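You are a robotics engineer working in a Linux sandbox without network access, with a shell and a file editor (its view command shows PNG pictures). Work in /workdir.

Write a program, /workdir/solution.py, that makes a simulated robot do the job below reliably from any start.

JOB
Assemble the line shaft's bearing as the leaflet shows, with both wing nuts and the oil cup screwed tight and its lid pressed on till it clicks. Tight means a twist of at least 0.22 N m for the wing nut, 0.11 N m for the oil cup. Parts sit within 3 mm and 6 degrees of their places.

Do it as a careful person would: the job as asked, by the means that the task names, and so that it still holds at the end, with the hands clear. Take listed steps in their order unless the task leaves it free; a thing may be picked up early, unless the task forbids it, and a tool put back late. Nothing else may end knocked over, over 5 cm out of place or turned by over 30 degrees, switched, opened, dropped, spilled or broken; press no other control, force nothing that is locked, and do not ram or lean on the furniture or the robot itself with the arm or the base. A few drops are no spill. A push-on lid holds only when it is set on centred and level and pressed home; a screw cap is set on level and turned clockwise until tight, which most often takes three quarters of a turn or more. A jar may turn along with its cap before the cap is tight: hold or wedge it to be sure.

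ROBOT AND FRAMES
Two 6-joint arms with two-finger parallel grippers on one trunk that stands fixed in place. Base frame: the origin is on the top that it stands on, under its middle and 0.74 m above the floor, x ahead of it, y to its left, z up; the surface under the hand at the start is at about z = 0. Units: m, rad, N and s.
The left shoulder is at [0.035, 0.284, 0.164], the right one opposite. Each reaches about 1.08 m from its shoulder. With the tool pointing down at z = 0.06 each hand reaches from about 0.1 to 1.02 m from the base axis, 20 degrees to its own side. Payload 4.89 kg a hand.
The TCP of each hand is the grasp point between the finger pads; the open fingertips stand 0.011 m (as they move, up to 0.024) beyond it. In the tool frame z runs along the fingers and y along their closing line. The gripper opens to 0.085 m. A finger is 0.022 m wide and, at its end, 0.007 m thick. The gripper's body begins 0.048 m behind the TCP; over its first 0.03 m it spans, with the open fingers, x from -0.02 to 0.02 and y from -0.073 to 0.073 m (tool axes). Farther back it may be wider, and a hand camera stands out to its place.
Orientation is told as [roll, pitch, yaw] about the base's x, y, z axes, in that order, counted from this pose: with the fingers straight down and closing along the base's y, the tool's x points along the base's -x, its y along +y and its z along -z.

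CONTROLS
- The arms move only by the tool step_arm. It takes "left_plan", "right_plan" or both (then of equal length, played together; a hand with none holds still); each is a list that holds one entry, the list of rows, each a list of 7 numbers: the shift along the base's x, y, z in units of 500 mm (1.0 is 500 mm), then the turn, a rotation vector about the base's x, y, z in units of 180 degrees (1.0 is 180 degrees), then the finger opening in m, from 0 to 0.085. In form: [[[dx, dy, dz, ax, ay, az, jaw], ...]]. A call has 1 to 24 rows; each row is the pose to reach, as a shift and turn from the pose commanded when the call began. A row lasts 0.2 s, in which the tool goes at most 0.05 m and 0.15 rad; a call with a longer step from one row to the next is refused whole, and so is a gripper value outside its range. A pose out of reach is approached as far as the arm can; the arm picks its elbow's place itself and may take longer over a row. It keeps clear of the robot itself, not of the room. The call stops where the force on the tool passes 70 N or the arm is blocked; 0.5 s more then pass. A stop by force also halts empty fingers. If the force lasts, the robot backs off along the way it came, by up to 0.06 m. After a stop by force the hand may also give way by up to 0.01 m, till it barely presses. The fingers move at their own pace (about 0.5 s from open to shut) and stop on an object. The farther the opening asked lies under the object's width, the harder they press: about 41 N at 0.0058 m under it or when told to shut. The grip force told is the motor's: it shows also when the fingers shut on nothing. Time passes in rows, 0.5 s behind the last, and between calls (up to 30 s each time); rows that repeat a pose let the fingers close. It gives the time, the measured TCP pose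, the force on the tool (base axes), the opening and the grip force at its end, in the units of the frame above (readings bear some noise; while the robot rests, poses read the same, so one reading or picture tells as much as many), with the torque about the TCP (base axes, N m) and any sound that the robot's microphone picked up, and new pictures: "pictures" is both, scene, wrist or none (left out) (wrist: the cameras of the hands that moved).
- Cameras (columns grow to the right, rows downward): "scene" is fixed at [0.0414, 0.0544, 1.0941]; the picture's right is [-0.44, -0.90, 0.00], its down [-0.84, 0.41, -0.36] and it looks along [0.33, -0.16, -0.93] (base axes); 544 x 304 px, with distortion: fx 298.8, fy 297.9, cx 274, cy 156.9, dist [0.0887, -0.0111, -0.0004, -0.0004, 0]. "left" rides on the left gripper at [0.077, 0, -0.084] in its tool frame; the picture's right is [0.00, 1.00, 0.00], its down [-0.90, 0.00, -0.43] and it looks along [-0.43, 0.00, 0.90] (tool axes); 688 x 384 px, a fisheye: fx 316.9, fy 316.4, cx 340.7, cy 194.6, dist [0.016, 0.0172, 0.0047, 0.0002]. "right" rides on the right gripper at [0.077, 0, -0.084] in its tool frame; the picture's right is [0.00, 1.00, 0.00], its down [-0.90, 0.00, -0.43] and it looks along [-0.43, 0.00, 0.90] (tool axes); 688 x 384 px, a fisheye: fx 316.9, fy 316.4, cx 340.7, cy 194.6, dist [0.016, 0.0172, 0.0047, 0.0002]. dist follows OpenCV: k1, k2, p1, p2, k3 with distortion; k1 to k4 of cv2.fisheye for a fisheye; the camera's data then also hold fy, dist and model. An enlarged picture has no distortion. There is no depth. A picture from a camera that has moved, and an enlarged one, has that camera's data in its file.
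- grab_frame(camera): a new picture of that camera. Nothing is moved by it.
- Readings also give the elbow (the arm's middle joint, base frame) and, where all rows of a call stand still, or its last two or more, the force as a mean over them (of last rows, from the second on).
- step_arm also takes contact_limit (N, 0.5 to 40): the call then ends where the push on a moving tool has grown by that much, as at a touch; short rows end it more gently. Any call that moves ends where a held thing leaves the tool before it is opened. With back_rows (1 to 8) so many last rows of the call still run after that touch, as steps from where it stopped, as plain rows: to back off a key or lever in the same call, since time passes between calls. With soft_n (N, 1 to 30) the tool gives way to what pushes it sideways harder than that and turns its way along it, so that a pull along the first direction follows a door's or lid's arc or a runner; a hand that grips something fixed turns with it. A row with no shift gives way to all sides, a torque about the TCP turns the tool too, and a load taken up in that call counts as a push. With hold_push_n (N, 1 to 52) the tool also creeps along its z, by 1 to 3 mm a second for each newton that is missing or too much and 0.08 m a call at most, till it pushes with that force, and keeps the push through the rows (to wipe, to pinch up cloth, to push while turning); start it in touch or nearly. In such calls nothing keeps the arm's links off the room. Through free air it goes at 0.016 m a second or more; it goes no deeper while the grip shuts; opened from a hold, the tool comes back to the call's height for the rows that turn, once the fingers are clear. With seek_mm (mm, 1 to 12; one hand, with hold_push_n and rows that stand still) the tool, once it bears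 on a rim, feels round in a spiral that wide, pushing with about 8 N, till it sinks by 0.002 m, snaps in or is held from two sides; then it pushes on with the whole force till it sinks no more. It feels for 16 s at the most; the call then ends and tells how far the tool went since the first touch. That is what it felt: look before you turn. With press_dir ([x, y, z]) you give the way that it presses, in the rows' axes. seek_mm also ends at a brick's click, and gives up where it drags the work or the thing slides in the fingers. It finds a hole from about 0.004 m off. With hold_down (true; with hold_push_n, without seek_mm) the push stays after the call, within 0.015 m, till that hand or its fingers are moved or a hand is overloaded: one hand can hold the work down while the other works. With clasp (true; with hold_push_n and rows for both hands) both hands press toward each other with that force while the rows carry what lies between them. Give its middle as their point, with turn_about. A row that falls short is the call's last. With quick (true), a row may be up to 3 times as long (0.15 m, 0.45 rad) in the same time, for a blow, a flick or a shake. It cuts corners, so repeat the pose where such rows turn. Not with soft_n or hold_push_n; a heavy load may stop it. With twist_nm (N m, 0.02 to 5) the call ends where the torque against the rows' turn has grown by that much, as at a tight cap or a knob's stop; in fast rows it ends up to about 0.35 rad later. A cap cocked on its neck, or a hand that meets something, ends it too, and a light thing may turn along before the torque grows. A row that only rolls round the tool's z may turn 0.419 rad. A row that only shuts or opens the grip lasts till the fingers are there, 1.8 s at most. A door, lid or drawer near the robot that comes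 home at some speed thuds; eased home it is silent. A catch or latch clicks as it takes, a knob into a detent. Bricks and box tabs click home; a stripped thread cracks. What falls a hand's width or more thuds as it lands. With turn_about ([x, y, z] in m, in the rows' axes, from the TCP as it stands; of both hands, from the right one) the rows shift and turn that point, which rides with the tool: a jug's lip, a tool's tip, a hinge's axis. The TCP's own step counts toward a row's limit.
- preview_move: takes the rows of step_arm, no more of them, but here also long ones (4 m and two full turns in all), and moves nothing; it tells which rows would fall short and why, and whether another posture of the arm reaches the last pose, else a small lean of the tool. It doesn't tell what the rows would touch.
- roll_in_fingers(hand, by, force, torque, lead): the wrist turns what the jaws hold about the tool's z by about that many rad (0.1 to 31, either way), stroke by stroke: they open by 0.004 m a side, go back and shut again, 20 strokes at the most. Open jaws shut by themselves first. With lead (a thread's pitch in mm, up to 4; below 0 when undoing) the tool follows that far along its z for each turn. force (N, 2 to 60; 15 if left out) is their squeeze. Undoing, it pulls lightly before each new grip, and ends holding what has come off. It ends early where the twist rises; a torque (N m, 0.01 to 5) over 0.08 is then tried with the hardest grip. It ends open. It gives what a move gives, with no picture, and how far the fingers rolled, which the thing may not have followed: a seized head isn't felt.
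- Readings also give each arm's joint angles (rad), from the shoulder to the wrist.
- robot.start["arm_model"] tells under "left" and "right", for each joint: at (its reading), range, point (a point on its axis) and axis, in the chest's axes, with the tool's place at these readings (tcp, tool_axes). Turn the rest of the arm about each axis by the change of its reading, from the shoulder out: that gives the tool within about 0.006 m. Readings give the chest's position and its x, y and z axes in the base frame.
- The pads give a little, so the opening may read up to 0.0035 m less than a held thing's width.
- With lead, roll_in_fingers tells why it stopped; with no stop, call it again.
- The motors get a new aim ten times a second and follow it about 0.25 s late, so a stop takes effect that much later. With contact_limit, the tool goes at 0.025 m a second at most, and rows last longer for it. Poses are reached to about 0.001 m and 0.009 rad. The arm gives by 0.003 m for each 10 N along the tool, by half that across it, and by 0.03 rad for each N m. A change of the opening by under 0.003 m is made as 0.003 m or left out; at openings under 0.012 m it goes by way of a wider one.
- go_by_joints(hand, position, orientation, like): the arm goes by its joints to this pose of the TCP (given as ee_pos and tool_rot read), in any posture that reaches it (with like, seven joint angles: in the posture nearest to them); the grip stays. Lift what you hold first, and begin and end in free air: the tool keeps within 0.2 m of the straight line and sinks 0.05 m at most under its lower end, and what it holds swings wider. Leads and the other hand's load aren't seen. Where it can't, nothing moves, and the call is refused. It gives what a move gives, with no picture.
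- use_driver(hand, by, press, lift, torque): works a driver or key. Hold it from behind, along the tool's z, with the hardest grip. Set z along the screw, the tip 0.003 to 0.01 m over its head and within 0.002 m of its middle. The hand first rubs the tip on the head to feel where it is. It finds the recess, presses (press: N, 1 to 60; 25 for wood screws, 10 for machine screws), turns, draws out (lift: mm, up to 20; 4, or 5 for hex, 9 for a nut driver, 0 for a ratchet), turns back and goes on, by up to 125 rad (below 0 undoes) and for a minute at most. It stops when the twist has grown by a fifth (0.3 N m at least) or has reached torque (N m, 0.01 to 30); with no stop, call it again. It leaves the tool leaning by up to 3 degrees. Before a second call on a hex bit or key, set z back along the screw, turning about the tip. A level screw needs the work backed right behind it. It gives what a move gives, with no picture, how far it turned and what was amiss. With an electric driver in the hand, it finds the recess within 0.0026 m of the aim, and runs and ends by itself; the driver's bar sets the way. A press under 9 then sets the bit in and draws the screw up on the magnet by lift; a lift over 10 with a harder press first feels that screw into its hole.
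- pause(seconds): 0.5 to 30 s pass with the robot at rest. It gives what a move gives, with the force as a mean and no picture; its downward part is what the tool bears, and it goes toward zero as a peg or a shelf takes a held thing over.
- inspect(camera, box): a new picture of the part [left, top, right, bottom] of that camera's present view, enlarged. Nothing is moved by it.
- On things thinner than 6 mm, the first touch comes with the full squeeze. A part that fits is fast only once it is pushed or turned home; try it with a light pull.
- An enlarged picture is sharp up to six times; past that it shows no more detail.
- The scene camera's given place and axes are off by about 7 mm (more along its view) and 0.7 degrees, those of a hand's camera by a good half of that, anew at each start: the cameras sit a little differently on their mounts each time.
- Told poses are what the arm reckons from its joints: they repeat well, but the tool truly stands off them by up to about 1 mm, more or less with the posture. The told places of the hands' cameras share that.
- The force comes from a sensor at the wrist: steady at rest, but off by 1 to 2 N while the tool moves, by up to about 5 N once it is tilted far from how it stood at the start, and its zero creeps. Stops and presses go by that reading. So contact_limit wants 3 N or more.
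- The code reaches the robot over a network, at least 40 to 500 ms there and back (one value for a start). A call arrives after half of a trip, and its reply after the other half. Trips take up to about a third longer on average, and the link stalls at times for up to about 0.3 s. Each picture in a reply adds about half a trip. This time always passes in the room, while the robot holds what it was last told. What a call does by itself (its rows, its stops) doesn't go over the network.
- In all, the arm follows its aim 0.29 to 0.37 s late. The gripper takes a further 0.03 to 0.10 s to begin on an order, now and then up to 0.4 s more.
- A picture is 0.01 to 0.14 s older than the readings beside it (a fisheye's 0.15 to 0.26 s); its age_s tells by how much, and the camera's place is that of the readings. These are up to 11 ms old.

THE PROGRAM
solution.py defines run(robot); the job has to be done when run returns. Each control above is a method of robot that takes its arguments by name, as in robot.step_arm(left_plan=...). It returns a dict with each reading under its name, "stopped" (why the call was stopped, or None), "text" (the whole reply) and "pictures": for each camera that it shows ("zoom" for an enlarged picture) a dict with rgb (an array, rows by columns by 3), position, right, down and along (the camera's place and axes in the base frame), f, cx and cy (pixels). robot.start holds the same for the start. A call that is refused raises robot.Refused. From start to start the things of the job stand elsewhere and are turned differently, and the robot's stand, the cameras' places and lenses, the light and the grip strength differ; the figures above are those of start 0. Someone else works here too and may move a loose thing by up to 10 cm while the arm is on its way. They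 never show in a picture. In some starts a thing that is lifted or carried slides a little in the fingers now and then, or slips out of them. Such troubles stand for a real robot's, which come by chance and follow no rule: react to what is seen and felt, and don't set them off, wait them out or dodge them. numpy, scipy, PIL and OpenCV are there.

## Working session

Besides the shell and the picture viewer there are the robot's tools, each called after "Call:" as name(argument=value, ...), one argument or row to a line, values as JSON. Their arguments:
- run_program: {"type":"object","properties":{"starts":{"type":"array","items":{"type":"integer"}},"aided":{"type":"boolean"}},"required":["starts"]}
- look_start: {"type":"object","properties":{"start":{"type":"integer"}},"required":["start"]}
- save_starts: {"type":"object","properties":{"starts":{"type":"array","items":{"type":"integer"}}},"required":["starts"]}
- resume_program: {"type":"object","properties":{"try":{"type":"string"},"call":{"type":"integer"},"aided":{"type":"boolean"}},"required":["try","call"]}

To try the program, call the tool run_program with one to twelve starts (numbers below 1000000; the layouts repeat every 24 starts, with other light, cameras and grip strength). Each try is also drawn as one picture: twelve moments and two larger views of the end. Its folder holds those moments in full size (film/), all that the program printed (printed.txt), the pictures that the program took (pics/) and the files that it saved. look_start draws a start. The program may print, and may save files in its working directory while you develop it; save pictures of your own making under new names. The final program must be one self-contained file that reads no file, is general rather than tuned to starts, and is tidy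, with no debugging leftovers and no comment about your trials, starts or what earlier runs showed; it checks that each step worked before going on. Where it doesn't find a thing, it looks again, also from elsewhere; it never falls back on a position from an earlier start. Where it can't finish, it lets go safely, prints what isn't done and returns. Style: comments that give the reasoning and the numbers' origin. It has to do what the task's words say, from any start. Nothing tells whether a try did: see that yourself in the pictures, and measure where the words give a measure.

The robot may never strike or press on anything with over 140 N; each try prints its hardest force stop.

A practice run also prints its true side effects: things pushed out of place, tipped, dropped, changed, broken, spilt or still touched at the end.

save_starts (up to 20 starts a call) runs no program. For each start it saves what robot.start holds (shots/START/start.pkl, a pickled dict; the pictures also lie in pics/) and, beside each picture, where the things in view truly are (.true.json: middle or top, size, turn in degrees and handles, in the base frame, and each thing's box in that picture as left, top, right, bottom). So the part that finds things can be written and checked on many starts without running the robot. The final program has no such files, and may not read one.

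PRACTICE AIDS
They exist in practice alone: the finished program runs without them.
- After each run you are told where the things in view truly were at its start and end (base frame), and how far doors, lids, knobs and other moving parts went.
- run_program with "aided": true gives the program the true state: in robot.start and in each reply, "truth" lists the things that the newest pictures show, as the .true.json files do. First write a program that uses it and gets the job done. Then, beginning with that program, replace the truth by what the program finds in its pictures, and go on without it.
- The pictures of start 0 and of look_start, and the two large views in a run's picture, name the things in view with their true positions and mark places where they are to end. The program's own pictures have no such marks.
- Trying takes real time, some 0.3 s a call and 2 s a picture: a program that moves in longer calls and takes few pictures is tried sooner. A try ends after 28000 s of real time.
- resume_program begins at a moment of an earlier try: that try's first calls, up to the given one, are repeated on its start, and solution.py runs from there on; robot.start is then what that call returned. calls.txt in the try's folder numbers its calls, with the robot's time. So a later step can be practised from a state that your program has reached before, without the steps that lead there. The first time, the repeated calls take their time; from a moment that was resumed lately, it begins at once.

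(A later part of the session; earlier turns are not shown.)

```bash
cd /workdir; cat dev/p6_*.py
```

```text
# ------------------------------------------------------------ finding things

BINS = 8  # edge directions told apart in the search
UNSEEN = 0.35  # what an edge counts for where a view can't tell
# Merits of finds in wide pictures; the last is just worth a closer look.
CERTAIN, SURE, LIKELY, DOUBTFUL = 0.63, 0.52, 0.42, 0.34
FLOOR = 0.005  # halfway between the table's top and the boards'
MIDDLE_HEIGHT = 0.011  # a lying part's middle is about so far above what it lies on


def plan_view(view, corner, cell, size, height, others=()):
    """The picture thrown on a level plane, rows along x and columns along y; and the part of
    it that is not hidden."""
    fine = np.linalg.norm(view.eye - (*corner + cell * np.array(size) / 2, height)) / view.f
    level = int(np.clip(np.log2(cell / fine) + 0.3, 0, 3))
    i, j = np.meshgrid(np.arange(size[0]), np.arange(size[1]), indexing='ij')
    points = np.stack([corner[0] + cell * i, corner[1] + cell * j, height + 0 * i], -1)
    image = sample(view.image(level), view.project(points) / 2 ** level)
    seen = view.sees(points[2::5, 2::5], others)
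    return image, cv2.resize(seen.astype(np.uint8), size[::-1], interpolation=cv2.INTER_NEAREST) > 0


def slope_products(image):
    """The gradients' products xx, xy and yy, summed over the colours."""
    gx, gy = colour_slopes(image)
    return [(a * b).sum(-1) for a, b in ((gx, gx), (gx, gy), (gy, gy))]


def edge_maps(view, corner, cell, size, height, others):
    """For each direction, how clear an edge across it lies near each cell of a level plane."""
    image, seen = plan_view(view, corner, cell / 2, (2 * size, 2 * size), height, others)
    xx, xy, yy = slope_products(image)
    strength = np.sqrt(xx + yy)
    discs = [(share, cv2.getStructuringElement(cv2.MORPH_ELLIPSE, (k, k)))
             for share, k in ((1.0, 3), (0.8, 5), (0.45, 7))]
    maps = []
    for a in circle(2 * BINS)[:BINS]:
        c, s = np.float32(np.cos(a)), np.float32(np.sin(a))
        normal = s * s * xx + 2 * s * c * xy + c * c * yy
        sides = [cv2.warpAffine(strength, np.float32([[1, 0, k * s], [0, 1, k * c]]), xx.shape)
                 for k in (-1, 1)]
        clear = (normal / (xx + yy + 1e-9)) ** 4 * normal / (normal + FAINT ** 2)
        clear *= strength >= np.maximum(*sides)
        # The poses tried are some way apart, so an edge also counts, for less, further off.
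        clear = np.max([share * cv2.dilate(clear, disc) for share, disc in discs], 0)
        maps.append(np.where(seen, clear, UNSEEN)[::2, ::2])
    return np.uint8(255 * np.array(maps))


@functools.cache
def attitudes(kind):
    """The rotations in which a thing may lie, and the height of its middle over its foot."""
    shape = shapes()[kind]
    if shape.radius > 0.1:
        R = turn(circle(90)[:90 // shape.fold, None] * Z)
    else:
        up = np.vstack([sphere(330), Z, -Z])  # the room's z in the part's frame, 11 degrees apart
        around = np.arctan2(up[:, 1], up[:, 0]) % (2 * np.pi)
        up = up[around < 2 * np.pi / shape.fold] if shape.fold else (
            heading(np.linspace(-0.5, 0.5, 21) * np.pi)[:, [0, 2, 1]])
        up = up[up[:, 2] > -0.01] if shape.flips else up
        tilts = np.swapaxes(frame(Y + 0.01 * X, up)[:, :3, :3], 1, 2)
        R = (turn(circle(36)[:, None] * Z)[:, None] @ tilts).reshape(-1, 3, 3)
    height = -(R[:, 2] @ (shape.skin - shape.middle).T).min(1)
    lying = height < height.min() + 0.05  # the yoke may lean on something, but not stand on end
    return R[lying], height[lying]


def search(kind, views, around, span, others=(), floor=FLOOR, count=8):
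    """Rough poses of a thing with its middle within 'span' of a place, the likeliest first.

    Its edges, in every attitude, are slid over the pictures' edges. Its foot is taken to be
    within 5 mm of 'floor'."""
    shape = shapes()[kind]
    R, height = attitudes(kind)
    cell = max(shape.radius / 24, 0.9 * MM)
    level = floor + np.median(height + R[:, 2] @ (shape.points.mean(0) - shape.middle))
    rises = (-0.005, 0.0, 0.005)
    slants = [(around[:2] - v.eye[:2]) / (v.eye[2] - level) for v in views]
    inner, spare = int(span / cell) + 1, int(np.abs(slants).max() * rises[-1] / cell) + 1
    reach = inner + spare
    size = 2 * (reach + int(1.5 * shape.radius / cell))
    corner = around[:2] - cell * size / 2
    window = (2 * reach + 1,) * 2
    maps = [sliding_window_view(edge_maps(view, corner, cell, size, level, others), window, (1, 2))
            for view in views]

    def best_places(R, middles):
        """For each attitude its highest score, and the shift that gives it."""
        totals = np.zeros((len(R), len(rises), 2 * inner + 1, 2 * inner + 1), np.float32)
        for view, windows, slant in zip(views, maps, slants):
            sights = (np.einsum('nij,ni->nj', R, view.eye - middles) @ shape.SIGHTS.T).argmax(1)
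            k, length = (np.array(a) for a in zip(*map(shape.sketch, sights)))
            rays = apply(pose(R, middles - view.eye), shape.points[k] - shape.middle)
            across = np.cross(shape.tangent[k] @ R.transpose(0, 2, 1), rays)
            bins = whole(np.arctan2(across[..., 1], across[..., 0]) * BINS / np.pi) % BINS
            spots = view.eye[:2] + rays[..., :2] * (level - view.eye[2]) / rays[..., 2:]
            cells = np.clip(whole((spots - corner) / cell) - reach, 0, size - 2 * reach - 1)
            sums = np.zeros((len(R), *window), np.uint16)
            for n in range(k.shape[1]):
                sums += windows[bins[:, n], cells[:, n, 0], cells[:, n, 1]]
            score = sums / np.float32(255 * k.shape[1]) - UNSEEN
            # Of two equally clear outlines the longer one explains more.
            score *= np.float32(length ** 0.5)[:, None, None]
            for n, rise in enumerate(rises):
                i, j = spare + np.rint(slant * rise / cell).astype(int)
                totals[:, n] += score[:, i:i + 2 * inner + 1, j:j + 2 * inner + 1]
        flat = totals.reshape(len(R), -1)
        rise, i, j = np.unravel_index(flat.argmax(1), totals.shape[1:])
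        return np.c_[flat.max(1), (i - inner) * cell, (j - inner) * cell, np.take(rises, rise)]

    middles = np.c_[np.tile(around[:2], (len(R), 1)), floor + height]
    best = np.vstack([best_places(R[k:k + 200], middles[k:k + 200]) for k in range(0, len(R), 200)])
    order = np.argsort(-best[:, 0])[:400]
    poses, found = pose(R[order], middles[order] + best[order, 1:]) @ shift(-shape.middle), []
    while len(poses) and len(found) < count:
        found.append(poses[0])
        poses = poses[shape.apart(poses[0], poses) > 0.35 * shape.radius]
    return found


def best_fit(kind, poses, views, reaches, others, enough=1.0):
    """The best of the fits that begin at these poses, or the first that matches well enough."""
    tried = []
    for T in poses:
        tried.append(Thing(kind, T))
        fit(tried[-1:], views, reaches, others)
        if tried[-1].match > enough:
            break
    return max(tried, key=lambda t: t.match)


def nudged(T, centre, moves):
    """A pose, and the same after each of the moves (spin or shift, vector) either way, made
    in the frame 'centre'."""
    return [T] + [centre @ move(sign * by) @ inv(centre) @ T
                  for move, by in moves for sign in (1, -1)]


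def locate(kind, views, around, span, others=(), floor=FLOOR, count=8):
    """The thing near a place, as the views show it best."""
    cell = max(shapes()[kind].radius / 24, 0.9 * MM)
    best = best_fit(kind, search(kind, views, around, span, others, floor, count), views,
                    [3 * cell, 2.5 * cell, 2 * cell, 1.5 * cell, 1.5 * MM, 1.2 * MM], others)
    fit([best], views, [1.2 * MM, 0.9 * MM, 0.9 * MM], others)
    return best


# Typical colours, as log(red / green) and log(green / blue).
HUES = {'gold': (0.45, 1.15), 'copper': (0.85, 0.85), 'steel': (0.17, 0.22), 'boxwood': (0.2, 0.53),
        'green': (-0.17, 0.4), 'table': (0.41, 0.73), 'board': (0.03, 0.31)}
MADE_OF = {'brass': 'gold', 'shaft': 'steel', 'spacer': 'boxwood', 'yoke': 'green', 'nut': 'gold',
           'cup': 'gold', 'lid': 'copper'}


def hue(rgb):
    return -np.diff(np.log(rgb + 6.0), axis=-1)


def clues(views, known, low, high):
    """Places in a rectangle where the views show edges of many directions that no known thing
    explains, just above the table and the boards; each with how much of each colour lies there."""
    corner, cell, height = np.array(low), 1.5 * MM, FLOOR + MIDDLE_HEIGHT
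    size = tuple(np.rint((high - corner) / cell).astype(int).tolist())
    tall = [t for t in known if t.kind == 'leaflet']
    total, weight = np.zeros(size + (1 + len(HUES),), np.float32), np.zeros(size, np.float32)
    for view in views:
        image, seen = plan_view(view, corner, cell, size, height, tall)
        seen = cv2.erode(seen.astype(np.float32), np.ones((7, 7)))
        explained = np.zeros(size, np.uint8)
        for thing in known:
            edges = Edges(view, thing.shape, thing.T, most=9999)
            spots = view.ground(view.project(apply(thing.T, edges.points)), height)
            for i, j in whole((spots[:, :2] - corner) / cell).tolist():
                cv2.circle(explained, (j, i), 3, 1, -1)
        xx, xy, yy = slope_products(image)
        scale = seen * (1 - explained) / (xx + yy + (2 * FAINT) ** 2)
        edgy = (xx + yy) * scale
        xx, xy, yy = (blur(m * scale, 6) for m in (xx, xy, yy))
        cornered = (xx + yy) / 2 - np.hypot((xx - yy) / 2, xy)
        off = np.square(hue(image)[..., None, :] - np.float32(list(HUES.values()))).sum(-1)
        colours = blur(np.eye(len(HUES), dtype=np.float32)[off.argmin(-1)] * edgy[..., None], 9)
        trust = blur(seen, 6) ** 2
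        total += np.dstack([cornered, colours]) * trust[..., None]
        weight += trust
    total /= weight[..., None] + 0.3
    cornered, amounts = total[..., 0], total[..., :1] * total[..., 1:]
    peaks = np.argwhere((cornered == ndimage.maximum_filter(cornered, 17)) & (cornered > 0.06))
    return [(np.r_[corner + cell * p, height], dict(zip(HUES, amounts[tuple(p)]))) for p in peaks]


def colour_fits(thing, views):
    """How well the colour within the thing's outline suits what it is made of, 0 to 1."""
    shape = thing.shape
    inner = shape.low + np.random.default_rng(0).random((1500, 3)) * (shape.high - shape.low)
    inner = apply(thing.T, inner[shape.distance(inner) < -MM])
    hues = [hue(sample(v.rgb, v.project(inner)[None])[0])[v.sees(inner)] for v in views]
    if not sum(map(len, hues)):
        return 0.0
    off = np.median(np.concatenate(hues), 0) - HUES[MADE_OF[thing.kind]]
    return np.exp(-np.sum(np.square(off / (0.4, 0.6))))


def search_span(kind):
    """How far a part's middle may be from a clue that one of its ends gave."""
    return 0.005 + 0.65 * shapes()[kind].radius


def ledges(pedestal, things, spacing):
    """Places, so far apart, just above all that a part may rest on if it has fallen on the
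    pedestal or against it."""
    middle, across = pedestal.middle, np.arange(-0.16, 0.16, 0.004)
    x, y, z = np.meshgrid(across, across, np.arange(0.16, -0.003, -0.002), indexing='ij')
    columns = np.stack([x + middle[0], y + middle[1], z], -1).reshape(-1, z.shape[-1], 3)
    tops = columns[np.arange(len(columns)), np.argmax(distance_from(things, columns, MM) < 0, 1)]
    tops, places = tops[pedestal.distance(tops * (1, 1, 0)) < 0.02], []
    while len(tops):
        places.append(tops[np.argmax(tops[:, 2])])
        tops = tops[np.linalg.norm((tops - places[-1]) / (spacing, spacing, 0.007), axis=1) > 1]
    return np.array(places) + MIDDLE_HEIGHT * Z


def candidate(kind, views, known, place, doubt):
    """What the best three views show of such a part at a place, with its merit: a list of one
    or none. 'doubt' tells how often a place has been tried in vain."""
    probes = place + 0.012 * np.array([X, -X, Y, -Y, Z])
    showing = [v for v in views if v.sees(probes, known).mean() > 0.5]
    near = sorted(showing, key=lambda v: np.square(v.eye - place).sum() / (v.eye - place)[2])[:3]
    if len(near) < 2:
        return []
    thing = locate(kind, near, place, search_span(kind), known, place[2] - MIDDLE_HEIGHT, 4)
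    merit = thing.match * colour_fits(thing, near) ** 0.5 * min(1.0, thing.shown) ** 0.5
    thing.merit = merit - 0.08 * doubt(thing.middle)
    return [thing] if merit > DOUBTFUL and rests(thing, known) else []


def lacking(wanted, things):
    """The wanted kinds that are not among the things."""
    missing = collections.Counter(wanted) - collections.Counter(t.kind for t in things)
    return list(missing.elements())


def choose(found, wanted, known):
    """The finds that make up the wanted parts best. A large one counts for more, as a small
    one may be just a piece of it."""
    chosen = []
    for thing in sorted(found, key=lambda t: (0.3 - t.merit) * t.shape.radius ** 0.5):
        if thing.kind in lacking(wanted, chosen) and not overlaps(thing, chosen + known):
            chosen.append(thing)
    return chosen


def identify(views, known, wanted, places, found, doubt):
    """Add to 'found' what may be a wanted part among the clues, those of a fitting colour first."""
    tries = sorted(((amounts[colour], colour, tuple(place)) for place, amounts in places
                    for colour in {MADE_OF[kind] for kind in wanted}), reverse=True)
    chosen, tried = choose(found, wanted, known), collections.Counter()
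    for _, colour, place in tries:
        place, kinds = np.array(place), [kind for kind in wanted if MADE_OF[kind] == colour]
        sure, likely = ([t for t in chosen if t.merit > least] for least in (SURE, LIKELY))
        # The poorer a part's finds are so far, the more clues are tried.
        patience = 30 if lacking(kinds, likely) else 10 if lacking(kinds, sure) else 0
        if tried[colour] < patience and all(
                t.distance(place + np.outer([-0.008, 0, 0.008], Z)).min() > 0.007 for t in sure):
            tried[colour] += 1
            for kind in dict.fromkeys(kinds):
                found += candidate(kind, views, known, place, doubt)
            chosen = choose(found, wanted, known)


def rests(thing, known):
    """Whether a part lies on the table or on a known thing, neither floating nor sunk in."""
    return (-0.006 < distance_from(known, thing.skin).min() < 0.01
            and distance_from_unseen(known, thing.middle) > 0)


def overlaps(part, things):
    """Whether a part could not be where it is found, for one of the things. A part of another
    colour can't have been mistaken for it, and may have been knocked aside by it."""
    for thing in things:
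        depth = -min(part.distance(thing.skin).min(), thing.distance(part.skin).min())
        loose = thing.kind in MADE_OF
        if depth > (0.008 if loose and MADE_OF[thing.kind] != MADE_OF[part.kind] else 0.004):
            return True
        if loose and np.linalg.norm(part.middle - thing.middle) < 0.01:
            return True
    return False
```

```bash
cd /workdir; cat -n dev/p7_*.py
```

```text
     1	
     2	
     3	# ----------------------------------------------------------- choosing a grasp
     4	
     5	def stretch(a, b):
     6	    """Points on a line in a part's x-z plane, in mm."""
     7	    return np.linspace((a[0], 0, a[1]), (b[0], 0, b[1]), 9) * MM
     8	
     9	
    10	def cross_patch(half, low, high):
    11	    return np.vstack([stretch((-half, (low + high) / 2), (half, (low + high) / 2)), stretch((0, low), (0, high))])
    12	
    13	
    14	# Where the pads can take each part: the directions of closing (degrees round its z axis from
    15	# its y axis), the width there in mm, and the patch that should lie between the pads.
    16	PINCHES = {
    17	    'brass': [([0], 51.8, cross_patch(7, -23, -14)), ([90], 38, cross_patch(8, -7, -1))],
    18	    'shaft': [([0], 25, stretch((0, -9), (0, 9)))],
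    19	    'spacer': [([0], 26, stretch((0, 1), (0, 11)))],
    20	    'yoke': [(range(0, 180, 45), 27, stretch((0, 24), (0, 38))), ([0], 39.4, cross_patch(9, 10, 20))],
    21	    'nut': [([0], 18.5, stretch((0, 3), (0, 11))), ([90], 43.8, stretch((0, 12.5), (0, 21)))],
    22	    'cup': [(range(0, 60, 15), 29.8, stretch((0, 19), (0, 37)))],
    23	    'lid': [([0], 14, stretch((0, 13), (0, 20))), ([0], 32, stretch((0, 6.5), (0, 8.5)))],
    24	}
    25	PAD_HALF = 0.011
    26	PARTING = 0.07  # how far a hand stands back from a part in the other hand
    27	
    28	
    29	class Grasps:
    30	    """The ways to hold a kind of part. tools[twin, way, variant] is the tool's pose in the
    31	    part's frame: a way is a pinch and a slant of the fingers, and its variants differ in
    32	    where on the pads the part lies."""
    33	
    34	    def __init__(self, kind):
    35	        shape = shapes()[kind]
    36	        beyond, aside = (a.ravel() * MM for a in np.meshgrid(np.arange(0, 12.1, 1.5), [0, -4, 4, -7, 7]))
    37	        tools, widths, costs, axial = [], [], [], []
    38	        for directions, width, patch in PINCHES[kind]:
    39	            width, middle = width * MM, patch.mean(0)
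    40	            for direction, slant in itertools.product(np.radians(directions), circle(24)):
    41	                facing = spin(direction * Z) @ shift(middle) @ spin(slant * Y) @ pose(DOWN)
    42	                T = facing @ shift(np.c_[aside, 0 * aside, beyond - fingertip(width)])
    43	                on_pad = apply(inv(T) @ spin(direction * Z), patch)
    44	                inside = np.minimum(fingertip(width) - on_pad[..., 2], PAD_HALF + MM - np.abs(on_pad[..., 0]))
    45	                cover = np.clip((inside - MM) / (3 * MM), 0, 1).mean(1)
    46	                # Only the pads may touch the part, and only where they are meant to.
    47	                skin = apply(inv(T), shape.skin)
    48	                free = ((gripper_distance(width, skin, skip=4).min(1) > 2 * MM)
    49	                        & (shape.distance(apply(T, pad_points(width, 7))).min(1) > -1.1 * MM)
    50	                        & (shape.distance(apply(T, pad_points(width + 2 * RELEASE, 7))).min(1) > 1.5 * MM))
    51	                cost = np.where(free & (cover > 0.35), 2 * (1 - cover) + 30 * np.abs(aside) + 10 * beyond, np.inf)
    52	                if np.isfinite(cost).any():
    53	                    tools.append(T), widths.append(width), costs.append(cost)
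    54	                    axial.append((slant == 0) & (aside == 0) & (width == PINCHES[kind][0][1] * MM))
    55	        self.tools = shape.twins()[:, None, None] @ np.array(tools)
    56	        self.width, self.cost, self.axial = np.array(widths), np.array(costs), np.array(axial)
    57	
    58	
    59	grasps = functools.cache(Grasps)
    60	
    61	
    62	@functools.cache
    63	def pad_points(jaw, across=3):
    64	    """Points on the ends of the two pads."""
    65	    x, y, z = np.meshgrid(np.linspace(-PAD_HALF, PAD_HALF, across), [0, 0.007], np.linspace(0, 0.02, across))
    66	    one = np.c_[x.ravel(), y.ravel() + jaw / 2, fingertip(jaw) - z.ravel()]
    67	    return np.vstack([one, one * (1, -1, 1)])
    68	
    69	
    70	def hand_gap(tool, jaw, things):
    71	    """The least distance of the hand from the table and the things."""
    72	    least = distance_from(things, apply(tool, gripper_points(jaw)), 0.01).min()
    73	    for thing in things:
    74	        if thing.distance(tool[:3, 3]) < 0.15:
    75	            least = min(least, gripper_distance(jaw, apply(inv(tool) @ thing.T, thing.shape.skin)).min())
    76	    return least
    77	
    78	
    79	def tightness(room):
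    80	    """The cost of passing so close to something. The arm's own error is about 1 mm."""
    81	    return np.where(room > 0.4 * MM, np.maximum(0, 1 - room / (4 * MM)) ** 2, np.inf)
    82	
    83	
    84	def rate_roughly(arm, kind, T, things, spare):
    85	    """The cost of every grasp on a part at this pose, by reach, slant and room for the pads."""
    86	    table = grasps(kind)
    87	    tools = T @ table.tools
    88	    tilt = angle(tools[:, :, 0, :3, 2], -Z)
    89	    cost = np.where((tilt < 1.25)[..., None], table.cost + 1.2 * tilt[..., None] ** 2, np.inf)
    90	    q = arm.solve(tools[:, :, 0])
    91	    with np.errstate(invalid='ignore'):
    92	        body = np.nan_to_num(arm.self_clearance(arm.spheres(q)[1]), nan=-1)
    93	    cost += np.where(body > -0.01, 40 * np.maximum(0, 0.025 - body), np.inf)[..., None]
    94	    for width in set(table.width):
    95	        k = np.isfinite(cost) & (table.width == width)[:, None]
    96	        if k.any():
    97	            points = np.vstack([pad_points(width), pad_points(width + 2 * spare)])
    98	            cost[k] += tightness(distance_from(things, apply(tools[k], points), 0.005).min(1))
    99	    return cost
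   100	
   101	
   102	def rate_closely(arm, tool, width, spare, things, part):
   103	    """The cost of coming in along the fingers with so much spare opening a side, and shutting."""
   104	    way = np.array([back(tool, by) for by in (0, 0.012, 0.025, STAND_OFF)])
   105	    q = arm.solve(way)
   106	    if np.isnan(q).any() or arm.shunned(q).any():
   107	        return np.inf
   108	    body, links, _ = arm.clearances(q, things, arm.other.solve(arm.other.rest))
   109	    if body.min() < -0.01 or links.min() < 0.008:
   110	        return np.inf
   111	    jaw = min(WIDE, width + 2 * spare)
   112	    room = min([hand_gap(tool, width, things)] + [hand_gap(T, jaw, things + [part] * bool(part)) for T in way])
   113	    return float(tightness(room)) + 40 * max(0, 0.025 - body.min())
   114	
   115	
   116	Pick = collections.namedtuple('Pick', 'cost arm grasp width spare')
   117	
   118	
   119	def best_ways(cost, count):
   120	    """Indices of the cheapest grasps, one variant of each way."""
   121	    variant, least = cost.argmin(-1), cost.min(-1)
   122	    order = np.argsort(least, axis=None)[:count]
   123	    return [(t, w, variant[t, w]) for t, w in zip(*np.unravel_index(order, least.shape)) if np.isfinite(least[t, w])]
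   124	
   125	
   126	def shunning(tools, failed):
   127	    """The cost of coming as a try did that failed."""
   128	    return sum(1.5 * np.exp(-np.square(tools - tool)[..., :3, :3].sum((-1, -2)) / 0.3) for tool in failed)
   129	
   130	
   131	def checked(arm, part, things, candidates):
   132	    """Those of the candidates (cost, grasp, width) that the whole arm has room for, one by one."""
   133	    for cost, grasp, width in candidates:
   134	        extra, spare = min((rate_closely(arm, part.T @ grasp, width, s, things, part), s) for s in SPARES)
   135	        if np.isfinite(extra):
   136	            yield Pick(cost + extra, arm, grasp, width, spare)
   137	
   138	
   139	def picks(arm, part, things, failed, later):
   140	    """The ways for an arm to pick a part up, roughly the best first; 'later' is what each will
   141	    cost afterwards."""
   142	    table = grasps(part.kind)
   143	    cost = rate_roughly(arm, part.kind, part.T, things, SPARES[1]) + later
   144	    cost += shunning(part.T @ table.tools, failed)
   145	    return checked(arm, part, things, [(cost[k], table.tools[k], table.width[k[1]])
   146	                                       for k in best_ways(cost, 150)])
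   147	
   148	
   149	def rough_picks(arm, part, things, failed):
   150	    """Any pinches that will lift a part out of a tight spot, worked out from its shape: the
   151	    pads must meet it at two opposite places that lie well within their faces."""
   152	    points = apply(part.T, part.shape.points[::1 + len(part.shape.points) // 900]) - part.middle
   153	    downs = [np.sin(s) * heading(a) - np.cos(s) * Z for s in (0, 0.25, 0.5) for a in circle(8 if s else 1)]
   154	    aside, deep = (a.reshape(-1, 1) * MM for a in np.meshgrid(np.arange(-12, 13, 3), np.arange(4, 24)))
   155	    found = []
   156	    for T in frame(heading(circle(24))[:, None], downs, part.middle).reshape(-1, 4, 4):
   157	        x, y, z = (points @ T[:3, :3]).T
   158	        tip = z.min() + deep
   159	        within = np.minimum(PAD_HALF - np.abs(x - aside), tip - z)
   160	        spots, reach, inset = [], [], []
   161	        for side in (-y, y):
   162	            out = np.where(within > 0, side, -1)
   163	            touching = out > out.max(1, keepdims=True) - 0.4 * MM
   164	            spots.append(touching @ np.c_[x, z] / touching.sum(1, keepdims=True))
   165	            reach.append(out.max(1))
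   166	            inset.append(np.where(touching, within, 0).max(1))
   167	        width, inset = np.round(sum(reach), 3), np.minimum(*inset)
   168	        skew = np.linalg.norm(spots[0] - spots[1], axis=1) / np.maximum(width, MM)
   169	        good = (inset > 1.5 * MM) & (skew < 0.3) & (width > 0.004) & (width < 0.07)
   170	        cost = 4 * skew + 20 * np.abs(sum(spots)[:, 0]) + 2 * tightness(inset) + angle(T[:3, 2], -Z) ** 2
   171	        for k in np.flatnonzero(good)[np.argsort(cost[good])]:
   172	            tool = T @ shift([aside[k, 0], (reach[1][k] - reach[0][k]) / 2, tip[k, 0] - fingertip(width[k])])
   173	            pads = np.vstack([pad_points(width[k]), pad_points(width[k] + 2 * SPARES[1])])
   174	            extra = tightness(distance_from(things, apply(tool, pads), 0.005).min())
   175	            if np.isfinite(extra):
   176	                found.append((cost[k] + extra + shunning(tool, failed), inv(part.T) @ tool, width[k]))
   177	                break
   178	    return sorted(itertools.islice(checked(arm, part, things, sorted(found, key=first)[:100]), 5), key=first)
   179	
   180	
   181	def hands_apart(giver, taker):
   182	    """The least gap between two hands on one part, while one comes in and the other leaves."""
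   183	    least = np.inf
   184	    for a, b in ((giver, taker), (taker, giver)):
   185	        points = np.vstack([gripper_points(a.width + 2 * SPARES[1]) - by * Z for by in (0, 0.02)]
   186	                           + [gripper_points(a.width)])
   187	        least = min(least, gripper_distance(b.width, apply(inv(b.grasp) @ a.grasp, points[::2])).min())
   188	    return least
   189	
   190	
   191	def meeting(giver, taker, part, things):
   192	    """The cost of the best pose in the air for a part to change hands in, and that pose. It is
   193	    kept low, near and over a free spot, in case the part falls."""
   194	    line = unit(giver.grasp[:3, 2] - taker.grasp[:3, 2])
   195	    own = frame(taker.grasp[:3, 0] + 0.1 * taker.grasp[:3, 1], line, part.shape.middle)
   196	    towards = -np.sign(giver.arm.base[1])
   197	    lines = unit([(x, towards, z) for x in (-0.6, 0, 0.6) for z in (-0.4, 0, 0.4)])
   198	    places = np.array(list(itertools.product((0.28, 0.36, 0.44), (-0.2, -0.1, 0, 0.1, 0.2), (0.14, 0.19, 0.26))))
   199	    poses = shift(places)[:, None, None] @ frame(X, lines)[:, None] @ spin(circle(12)[:, None] * Z) @ inv(own)
   200	    poses = poses.reshape(-1, 4, 4)
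   201	    q = [pick.arm.solve(back(poses @ pick.grasp, by)) for pick in (giver, taker) for by in (0, PARTING)]
   202	    valid = ~np.isnan(q).any((0, 2))
   203	    poses, q = poses[valid], np.array(q)[:, valid]
   204	    middles = apply(poses, part.shape.middle)
   205	    cost = (4 * middles[:, 2] + np.linalg.norm(middles - part.middle, axis=1)
   206	            + 0.5 * (distance_from(things, middles * (1, 1, 0) + 0.04 * Z) < 0.03)
   207	            + sum(0.5 * (a[:, 4] - np.pi / 2) ** 2 + 0.05 * np.abs(a[:, 5]) for a in q[::2]))
   208	    order = np.argsort(cost)[:900]
   209	    for batch in np.array_split(order, len(order) // 30 + 1):
   210	        good = np.ones(len(batch), bool)
   211	        for pick, postures in zip((giver, giver, taker, taker), q[:, batch]):
   212	            if good.any():
   213	                body, links, hand = pick.arm.clearances(postures[good], things, pick.arm.other.solve(pick.arm.other.rest))
   214	                good[good] = (body > 0.02) & (links > 0.035) & (hand > 0.035)
   215	        a, b = (pick.arm.spheres(postures[batch])[1] for pick, postures in zip((giver, taker), q[::2]))
   216	        apart = np.linalg.norm(a[:, :, None] - b[:, None], axis=-1) - Arm.RADII[:, None] - Arm.RADII
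   217	        apart[:, 36:, 36:] = np.inf  # the hands themselves are checked by their boxes
   218	        for k in batch[good & (apart.min((1, 2)) > 0.04)]:
   219	            return cost[k], poses[k]
   220	    return np.inf, None
```

```bash
cd /workdir; cat -n dev/p8_*.py | sed -n 1,420p
```

```text
     1	
     2	
     3	# ------------------------------------------------------------------ the steps
     4	
     5	class Step:
     6	    """One part and where it goes: on which step's part, and at which pose (mm) in its frame.
     7	    It comes straight down from 'hover' above that, and the first grip ends 'short' of it."""
     8	
     9	    def __init__(self, name, kind, on, place, hover, attitude=np.eye(3), short=0):
    10	        self.name, self.kind, self.on = name, kind, on
    11	        self.place = pose(attitude, np.array(place) * MM)
    12	        self.hover, self.short = hover * MM, short * MM
    13	        self.part, self.done = None, False
    14	
    15	    @property
    16	    def target(self):
    17	        return self.on.part.T @ self.place
    18	
    19	    def above(self, height):
    20	        return shift(height * Z) @ self.target
    21	
    22	    def misfit(self, part):
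    23	        """How far a part is beside and above the place, and how far it is turned out of it."""
    24	        off = part.middle - apply(self.target, part.shape.middle)
    25	        if self.kind in TIGHT:  # a screwed part may end at any turn
    26	            turned = angle(part.T[:3, 2], Z)
    27	        else:
    28	            turned = min(gap(part.T, T)[1] for T in self.target @ part.shape.twins(120))
    29	        return np.linalg.norm(off[:2]), off[2], turned
    30	
    31	    def begun(self, part):
    32	        """Whether a part sits on the place, even if it is not yet screwed or pressed home."""
    33	        beside, above, turned = self.misfit(part)
    34	        return beside < 0.003 and -0.003 < above < self.short + 0.003 and turned < np.radians(8)
    35	
    36	    def home(self, part):
    37	        """Within the task's 3 mm and 6 degrees, less a margin for what the cameras may miss."""
    38	        beside, above, turned = self.misfit(part)
    39	        return np.hypot(beside, above) < 0.0024 and turned < np.radians(5)
    40	
    41	
    42	def leaflet_steps():
    43	    """The pedestal and the leaflet's steps, in its order. The heights are those of the stacked
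    44	    parts; nuts, cup and lid stop short where their thread or rim first touches."""
    45	    base = Step('pedestal', 'pedestal', None, (0, 0, 0), 0)
    46	    yoke = Step('yoke', 'yoke', base, (0, 0, 77.4), 29)
    47	    cup = Step('oil cup', 'cup', yoke, (0, 0, 33.4), 10, short=4.2)
    48	    studs = (('first', -60), ('second', 60))
    49	    return base, [
    50	        Step('lower half brass', 'brass', base, (0, 0, 65.2), 25),
    51	        # The fingers must reach past the shaft's middle, which will lie level with the
    52	        # brass's top. So it is let go just above its groove.
    53	        Step('shaft', 'shaft', base, (0, 0, 64.8), 22, turn(np.pi / 2 * X), short=4.5),
    54	        Step('upper half brass', 'brass', base, (0, 0, 65.5), 22, DOWN),
    55	        *[Step(f'{nth} spacer', 'spacer', base, (x, 0, 66), 40) for nth, x in studs],
    56	        yoke,
    57	        *[Step(f'{nth} wing nut', 'nut', base, (x, 0, 89.8), 16, short=9.3) for nth, x in studs],
    58	        cup,
    59	        Step('lid', 'lid', cup, (0, 0, 32.5), 11, short=3.2)]
    60	
    61	
    62	TIGHT = {'nut': 0.22, 'cup': 0.11}  # N m, from the task
    63	
    64	
    65	# ------------------------------------------------------------------- looking
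    66	
    67	FLAT = (1e-3, 1e-3, 0.2, 0.03, 0.03, 3e-4)  # the leeway of what stands flat on the table,
    68	STEADY = (1e-3, 1e-3, 0.01, 0.002, 0.002, 3e-4)  # of that once it has been measured,
    69	SEATED = (0.01, 0.01, 0.02, 0.0015, 0.0015, 0.001)  # and of a mounted part
    70	# A thing that is where it is believed to be matches by 0.65 to 0.95, a wrong one by about 0.3.
    71	CLEAR, FAIR = 0.52, 0.42
    72	
    73	
    74	class Lookout:
    75	    """Knows where things are, and keeps that up to date."""
    76	
    77	    def __init__(self, robot):
    78	        self.things = []
    79	        self.sought = []  # where the present step's part has been looked for closely
    80	        self.arms = left, right = [Arm(robot, name, self.things) for name in ('left', 'right')]
    81	        left.other, right.other = right, left
    82	        self.base, self.steps = leaflet_steps()
    83	        self.surveys, self.stale = 0, True
    84	
    85	    def others(self, thing):
    86	        return [t for t in self.things if t is not thing]
    87	
    88	    def assembly(self):
    89	        return [s.part for s in (self.base, *self.steps) if s.part]
    90	
    91	    def loose(self, kind):
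    92	        return [t for t in self.things if t.kind == kind and t not in self.assembly()]
    93	
    94	    def doubt(self, place):
    95	        return sum(np.linalg.norm(place - tried) < 0.02 for tried in self.sought)
    96	
    97	    def nearest_arm(self, thing):
    98	        return min(self.arms, key=lambda a: np.linalg.norm(a.base - thing.middle))
    99	
   100	    def ride_along(self):
   101	        """What is mounted goes where the pedestal goes."""
   102	        for step in self.steps:
   103	            if step.done:
   104	                twins = spin(circle(120)[:, None] * Z) if step.kind in TIGHT else step.part.shape.twins(60)
   105	                step.part.T = min(step.target @ twins, key=lambda T: gap(T, step.part.T)[1])
   106	
   107	    def confirm(self, kind, T, view, reach, others):
   108	        """How well a thing still shows where it is believed to be."""
   109	        check = Thing(kind, T, (0.02, 0.02, 0.02, reach, reach, MM))
   110	        fit([check], [view], reach * np.array([2, 1.5, 1, 1]), others)
   111	        return check.match
   112	
   113	    def aim_camera(self, arm, eye, at, yaw, half):
   114	        arm.jaw = WIDE
   115	        arm.travel(frame(heading(np.array(yaw)), at - eye, eye) @ inv(LENS))
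   116	        arm.pause(SETTLE)
   117	        return arm.picture(at, half)
   118	
   119	    def overview(self, arm, stations):
   120	        """Wide pictures from above everything on the table. The stations (eye, middle of the
   121	        picture, yaw) are given for the left arm. Each new survey looks from somewhere else."""
   122	        views, mirror = [], np.array([1, -arm.side, 1])
   123	        aside = 0.05 * heading(np.array(2.1 * self.surveys)) * bool(self.surveys)
   124	        arm.other.park()
   125	        for eye, at, yaw in stations:
   126	            with contextlib.suppress(Trouble):
   127	                views.append(self.aim_camera(arm, (np.r_[eye, 0.42] + aside) * mirror,
   128	                                             (np.r_[at, 0] + aside) * mirror, -arm.side * yaw, 1.0))
   129	        return views
   130	
   131	    def place_standing(self, kind, views, around, span):
   132	        """Find a large thing that stands flat on the table, and enter it."""
   133	        known = [t for t in self.things if t.kind == kind]
   134	        poses = search(kind, views, np.array(around), span, floor=0, count=4) + [t.T for t in known]
   135	        found = [Thing(kind, shift(-T[2, 3] * Z) @ T, FLAT) for T in poses]
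   136	        for thing in found:
   137	            riders = [Thing(t.kind, thing.T @ inv(known[0].T) @ t.T)
   138	                      for t in self.assembly()[1:] if kind == 'pedestal']
   139	            # The cameras may sit some millimetres off their given places.
   140	            fit([thing], views, np.array([20, 16, 12, 10, 8, 6, 4, 3, 3]) * MM, riders, wobble=3 * MM)
   141	        best = max(found, key=lambda t: t.match)
   142	        if best.match < CLEAR:
   143	            raise Trouble(f'the {kind} is not found')
   144	        if not known:
   145	            self.things.append(best)
   146	            return best
   147	        known[0].T = min(best.T @ best.shape.twins(), key=lambda T: gap(T, known[0].T)[1])
   148	        known[0].leeway = FLAT
   149	        return known[0]
   150	
   151	    def measure_pedestal(self, views):
   152	        """Fit the pedestal closely and, while it is bare, the cameras' true mounts with it."""
   153	        pedestal, bare = self.base.part, len(self.assembly()) == 1
   154	        mounts = [arm.mount for arm in self.arms]
   155	        fit([pedestal], views, np.array([12, 10, 8, 6, 5, 4, 3, 3, 2, 2, 1.5, 1.5, 1.2, 1.2, 1.2]) * MM,
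   156	            self.assembly(), calibrate=bare)
   157	        self.ride_along()
   158	        if (len({v.arm for v in views}) < 2 or min(
   159	                self.confirm('pedestal', pedestal.T, v, 1.5 * MM, self.assembly()[1:]) for v in views) < CLEAR):
   160	            for arm, mount in zip(self.arms, mounts):
   161	                arm.mount = mount
   162	            raise Trouble('the pictures of the pedestal do not agree')
   163	
   164	    def find_parts(self, kind, wide, near):
   165	        """Enter the loose parts. While there is doubt about one of this kind, it is also sought
   166	        on the assembly, where it may have fallen, and further off, where it may have rolled."""
   167	        wanted, found = lacking([s.kind for s in self.steps], self.things), []
   168	        feet = [(arm.base[:2], 0.085) for arm in self.arms] + [((0, 0), 0.11)]
   169	
   170	        def search_table(views):
   171	            places = [(place, amounts) for place, amounts in clues(views, self.things, (0, -0.68), (0.72, 0.68))
   172	                      if distance_from_unseen(self.things, place) > 0
   173	                      and all(np.linalg.norm(place[:2] - at) > radius for at, radius in feet)]
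   174	            identify(views, self.things, wanted, places, found, self.doubt)
   175	
   176	        def merit(count):
   177	            """The merit of the poorest among so many finds of this kind."""
   178	            merits = [t.merit for t in choose(found, wanted, self.things) if t.kind == kind]
   179	            return (sorted(merits, reverse=True) + [0] * count)[count - 1]
   180	
   181	        search_table(wide)
   182	        # Once a part has been handled it may lie in the way of its twin, so both have to be found.
   183	        count = max(1, wanted.count(kind)) if self.sought else 1
   184	        if merit(count) < SURE:
   185	            last = (self.sought or [self.base.part.middle])[-1]
   186	            for place in sorted(ledges(self.base.part, self.things, search_span(kind)),
   187	                                key=lambda p: np.linalg.norm((p - last)[:2])):
   188	                if merit(count) < CERTAIN:
   189	                    found += candidate(kind, near, self.things, place, self.doubt)
   190	        for arm in self.arms:
   191	            if merit(1) < LIKELY:
   192	                search_table(wide + self.overview(arm, [
   193	                    ((0.5, 0.42), (0.62, 0.4), 0), ((0.6, 0.34), (0.62, 0.42), 1.0),
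   194	                    ((0.32, 0.46), (0.12, 0.5), -1.57), ((0.3, 0.1), (0.08, 0.14), -2.4)]))
   195	        self.things += choose(found, wanted, self.things)
   196	
   197	    def survey(self, kind):
   198	        """Find everything on the table, and above all a part of this kind."""
   199	        wide, near = [], []
   200	        try:
   201	            for arm in self.arms:
   202	                views = self.overview(arm, [((0.28, 0.40), (0.30, 0.38), 0), ((0.40, 0.30), (0.33, 0.31), -1.57),
   203	                                            ((0.34, 0.04), (0.31, 0.06), -2.4), ((0.22, 0.12), (0.36, 0.12), 0.3)])
   204	                if not wide:
   205	                    self.base.part = self.place_standing('pedestal', views[-2:], (0.3, 0), 0.22)
   206	                    self.ride_along()
   207	                    self.place_standing('leaflet', views, (0.56, 0), 0.24)
   208	                self.place_standing(arm.name + ' board', views, (0.3, -0.28 * arm.side), 0.2)
   209	                middle = self.base.part.middle
   210	                for sight, yaw in (((0.5, 0, -1), 0), ((0, 0, -1), 1.4), ((0, -0.8, -1), -1.57)):
   211	                    eye = middle - 0.28 * unit(sight) * (1, -arm.side, 1)
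   212	                    with contextlib.suppress(Trouble):
   213	                        near.append(self.aim_camera(arm, eye, middle, -arm.side * yaw, 0.135))
   214	                wide += views
   215	        finally:
   216	            self.surveys += 1
   217	        self.measure_pedestal(near)
   218	        standing = [t for t in self.things if t.kind not in MADE_OF]
   219	        fit([t for t in standing if t is not self.base.part], wide, np.array([10, 8, 6, 4, 3, 3]) * MM)
   220	        for thing in standing:
   221	            thing.leeway = STEADY
   222	        self.things[:] = standing + self.assembly()[1:]
   223	        self.find_parts(kind, wide, near)
   224	        self.stale = False
   225	
   226	    def glance(self, arm):
   227	        """Make sure that the tall things, which the arms steer round, still stand where they did."""
   228	        arm.other.park()
   229	        pedestal, leaflet = self.base.part, self.loose('leaflet')[0]
   230	        # The fingers fill the picture's far part, so it is aimed just past the leaflet's foot.
   231	        at = apply(leaflet.T, -0.085 * X)
   232	        view = self.aim_camera(arm, np.array([at[0] - 0.15, at[1] - 0.03 * arm.side, 0.48]), at, 0.0, 1.0)
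   233	        self.stale = (self.confirm('pedestal', pedestal.T, view, 3 * MM, self.assembly()[1:]) < CLEAR
   234	                      or self.confirm('leaflet corners', leaflet.T, view, 4 * MM, self.assembly()) < CLEAR)
   235	
   236	    def two_looks(self, arm, point, half, slants):
   237	        """Close pictures from two sides."""
   238	        arm.other.park()
   239	        arm.jaw = WIDE
   240	        view = arm.look(point, half, slants=slants)
   241	        return [view, arm.look(point, half, slants=slants, cost=lambda tools: 10.0 * (
   242	            angle(apply(tools, LENS[:3, 3]) - point, view.eye - point) < 0.5))]
   243	
   244	    def examine(self, part):
   245	        """Measure closely how a loose part lies. One that isn't there is struck off."""
   246	        middle, others = part.middle, self.others(part)
   247	        floor = max(FLOOR, apply(part.T, part.shape.skin)[:, 2].min())
   248	        # One that has been found here again is seen from other sides, and judged more mildly.
   249	        again = self.doubt(middle)
   250	        self.sought.append(middle)
   251	        self.things.remove(part)
   252	        self.stale = True
   253	        views = self.two_looks(self.nearest_arm(part), middle, part.shape.radius + 0.03,
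   254	                               (0.45, 0.7) if again % 2 else (0, 0.3, 0.55))
   255	        for span, foot in dict.fromkeys([(0.014, floor), (0.035, floor), (0.035, FLOOR)]):
   256	            seen = locate(part.kind, views, middle, span, others, foot)
   257	            # A fit may catch on a highlight or a shadow, so it is also begun from round about.
   258	            poses = nudged(seen.T, shift(seen.middle), [(spin, 0.1 * v) for v in (Z, X, Y)]
   259	                           + [(shift, 0.004 * v) for v in (X, Y)]) + [part.T]
   260	            seen = max(seen, best_fit(part.kind, poses, views, np.array([4, 3, 2, 1.5, 1.2, 0.9]) * MM, others, 0.7),
   261	                       key=lambda t: t.match)
   262	            if (seen.match * min(1, 3 * colour_fits(seen, views)) > max(FAIR, CLEAR - 0.04 * again)
   263	                    and rests(seen, others) and not any(overlap(seen, t) for t in others)):
   264	                part.T, part.leeway, self.stale = seen.T, seen.leeway, False
   265	                self.things.append(part)
   266	                # Where a board's edge runs matters to a millimetre if the fingers pass by it.
   267	                beside = [t for t in others if 'board' in t.kind and t.distance(part.middle) < 0.04]
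   268	                fit([part, *beside], views, np.array([3, 2, 1.5, 1.2, 1, 1]) * MM, self.things)
   269	                return views
   270	        raise Trouble(f'the {part.kind} is not where it was')
   271	
   272	    def gauge(self, arm, views, mate=None):
   273	        """Measure how the part lies in the hand, where it may have turned or slid; and from the
   274	        same pictures where its mate is."""
   275	        part = arm.held
   276	        arm.check_load()
   277	        poses = nudged(part.T, arm.tool @ shift((fingertip(arm.span) - 0.006) * Z), [
   278	            (spin, 0.15 * Y), (shift, 0.004 * Z), (shift, 0.005 * X), (spin, 0.25 * Z), (spin, 0.35 * Y),
   279	            (shift, 0.008 * Z)])
   280	        part.T = best_fit(part.kind, poses, views, np.array([4, 3, 2.5, 2, 1.5, 1.2]) * MM, self.others(part), 0.7).T
   281	        fit([part] + [mate] * bool(mate), views, np.array([3, 2.5, 2, 1.5, 1.2, 0.9, 0.9]) * MM, self.things)
   282	        if mate and mate.match < FAIR:
   283	            self.stale = True
   284	            raise Trouble(f'the {mate.kind} is not where it was')
   285	        if part.match < FAIR:
   286	            raise Trouble(f'the {part.kind} is not seen in the hand')
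   287	        arm.grip = inv(arm.tool) @ part.T
   288	
   289	    def inspect(self, arm, step):
   290	        """Measure how the step's part sits on its mate. One that is not on its place at all
   291	        counts as loose again."""
   292	        part, mate = step.part, step.on.part
   293	        place = apply(step.target, part.shape.middle)
   294	        views = self.two_looks(arm, place, max(part.shape.radius + 0.02, 0.05), (0.55, 0.8))
   295	        turns = circle(24)[:24 // part.shape.fold] if step.kind in TIGHT else [0]
   296	        twin = min(part.shape.twins(), key=lambda T: gap(step.target @ T, part.T)[1])
   297	        poses = [step.above(up) @ twin @ spin(a * Z) for up in np.arange(0, step.short + 0.0051, 0.005) for a in turns]
   298	        best = best_fit(step.kind, poses, views, np.array([5, 4, 3, 2, 1.5, 1.2]) * MM, self.others(part))
   299	        part.T, part.leeway = best.T, best.leeway
   300	        fit([part, mate], views, np.array([2.5, 2, 1.5, 1.2, 1, 1]) * MM, self.things)
   301	        if mate.match < FAIR:
   302	            self.stale = True
   303	            raise Trouble(f'the {mate.kind} is not where it was')
   304	        if part.match < FAIR or not step.begun(part):
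   305	            step.part = None
   306	            raise Trouble(f'the {step.name} is not on its place')
   307	
   308	
   309	# ------------------------------------------------------------------- handling
   310	
   311	FIRM = 0.014  # asked for so much less than a thing's width, the jaws give their full force
   312	FORK = 0.024  # the opening at which the fingers straddle a nut's hub
   313	SLACK = 0.7  # how far they then turn before their edges meet its wings
   314	SWEEP = np.pi + SLACK + 0.4  # the wrist's turn for one stroke and for tightening at its end
   315	
   316	
   317	class Handler(Lookout):
   318	    """Picks parts up, passes them from hand to hand and puts them down."""
   319	
   320	    def __init__(self, robot):
   321	        super().__init__(robot)
   322	        self.tried = []  # the tool's poses in this step's earlier picks
   323	        self.moved = 0  # how often its part has been laid elsewhere to get a grasp on it
   324	
   325	    def wound_up(self, arm, tool, axis, things):
   326	        """The cost of the best roll about a screw's axis to begin strokes from, and the tool there."""
   327	        tools = screwed(tool, axis, circle(32))
   328	        q = arm.solve(tools)
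   329	        valid = ~np.isnan(q).any(1) & ~arm.shunned(q)
   330	        room = np.full(32, -1.0)
   331	        body, links, _ = arm.clearances(q[valid], things, arm.other.solve(arm.other.rest))
   332	        room[valid] = np.minimum(body, links - 0.01)
   333	        strokes = (np.arange(32)[:, None] + np.arange(int(SWEEP / circle(32)[1]) + 2)) % 32
   334	        rolls, room = q[strokes, 5], room[strokes].min(1)
   335	        cost = 40 * np.maximum(0, 0.03 - room) + 0.1 * np.abs(rolls).max(1)
   336	        cost = np.where((room > 0) & (np.abs(np.diff(rolls)) < 1).all(1), cost, np.inf)
   337	        return cost.min(), tools[cost.argmin()]
   338	
   339	    def placing(self, arm, step, part, grip, width):
   340	        """The cost of the best tool pose that sets the part, held so, in its place; and that pose."""
   341	        ghost, things = Thing(step.kind, step.above(step.short)), self.others(part)
   342	        tools = ghost.T @ part.shape.twins() @ inv(grip)
   343	        if step.kind in TIGHT:
   344	            ways = [self.wound_up(arm, tools[0], ghost.T[:3, 3], things)]
   345	        else:
   346	            # The camera should face away from the other arm, which watches from the far side.
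   347	            ways = zip(0.1 * np.abs(arm.solve(tools)[:, 5]) + 0.4 * (1 + arm.side * tools[:, 1, 0]), tools)
   348	        found = [(np.inf, None)]
   349	        for cost, tool in sorted((way for way in ways if way[0] < np.inf), key=first):
   350	            ghost.T = tool @ grip
   351	            cost += rate_closely(arm, tool, width, RELEASE, things, ghost)
   352	            if cost < np.inf and not np.isnan(arm.solve(shift((step.hover + 0.05) * Z) @ tool)).any():
   353	                found.append((cost, tool))
   354	            if len(found) > 3:
   355	                break
   356	        return min(found, key=first)
   357	
   358	    def plan(self, step, part):
   359	        """The pick and, if the part has to change hands, the second grasp and where; or None."""
   360	        table, things, plans, later = grasps(step.kind), self.others(part), [], {}
   361	        for arm in self.arms:
   362	            cost = rate_roughly(arm, step.kind, step.above(step.short), things, RELEASE).min(0)
   363	            # What is turned or pressed home has to be held along its axis.
   364	            later[arm] = np.where(table.axial | (step.kind not in (*TIGHT, 'lid')), cost, np.inf)
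   365	            far = 3 * np.linalg.norm(arm.base - part.middle)
   366	            direct = ((pick.cost + far + self.placing(arm, step, part, inv(pick.grasp), pick.width)[0], pick, None, None)
   367	                      for pick in picks(arm, part, things, self.tried, later[arm] - np.minimum(table.cost, 9)))
   368	            plans += itertools.islice((plan for plan in direct if plan[0] < np.inf), 5)
   369	        # No hand-over is cheaper than this, so a direct plan below it ends the search.
   370	        if min(map(first, plans), default=np.inf) > 6.5:
   371	            near = self.nearest_arm(part)
   372	            plans += (self.plan_passes(near, step, part, later[near.other])
   373	                      or self.plan_passes(near.other, step, part, later[near]))
   374	        best = min(plans, key=first, default=[np.inf])
   375	        return best[1:] if best[0] < np.inf else None
   376	
   377	    def plan_passes(self, arm, step, part, later):
   378	        """Plans in which this arm picks the part up and the other mounts it."""
   379	        table, things = grasps(step.kind), self.others(part)
   380	        takers = []
   381	        for _, w, v in best_ways(later[None], 5):
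   382	            cost = later[w, v] + self.placing(arm.other, step, part, inv(table.tools[0, w, v]), table.width[w])[0]
   383	            takers += [Pick(cost, arm.other, T, table.width[w], SPARES[1])
   384	                       for T in table.tools[:, w, v] if cost < np.inf]
   385	        if not takers:
   386	            return []
   387	
   388	        def crowding(spread):
   389	            """The hands need a right angle between them, and are best at about 125 degrees."""
   390	            return np.where(spread > 1.4, 0.5 * (spread - 2.2) ** 2, np.inf)
   391	
   392	        spreads = angle(table.tools[:, :, :1, None, :3, 2], np.array([t.grasp[:3, 2] for t in takers]))
   393	        pairs, plans = [], []
   394	        for giver in itertools.islice(picks(arm, part, things, self.tried, crowding(spreads).min(-1)), 16):
   395	            for taker in takers:
   396	                cost = giver.cost + taker.cost + crowding(angle(giver.grasp[:3, 2], taker.grasp[:3, 2]))
   397	                if cost < np.inf and (room := hands_apart(giver, taker)) > 1.5 * MM:
   398	                    pairs.append((cost + tightness(room), giver, taker))
   399	        for cost, giver, taker in sorted(pairs, key=first)[:12]:
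   400	            extra, where = meeting(giver, taker, part, things)
   401	            if where is not None:
   402	                plans.append((cost + extra + 2, giver, taker, where))
   403	            if len(plans) == 3:
   404	                break
   405	        return plans
   406	
   407	    def take(self, pick, part, tool):
   408	        """Come in along the fingers, feeling for anything in the way, and shut them on the part."""
   409	        arm = pick.arm
   410	        arm.set_jaw(pick.width + 2 * pick.spare)
   411	        arm.arrive(back(tool, 0.025))
   412	        left = arm.feel_to(tool, 0.003)
   413	        if left > 0.002:
   414	            arm.withdraw()
   415	            raise Trouble(f'the fingers met something on the way to the {part.kind}')
   416	        if left > 0.1 * MM:  # they touch the table, and reach further as they shut
   417	            arm.line(back(arm.aim, 0.7 * MM))
   418	        arm.set_jaw(pick.width - FIRM)
   419	        arm.pause(0.5)
   420	        # The pads' give takes up to 3.5 mm off the reading.
```

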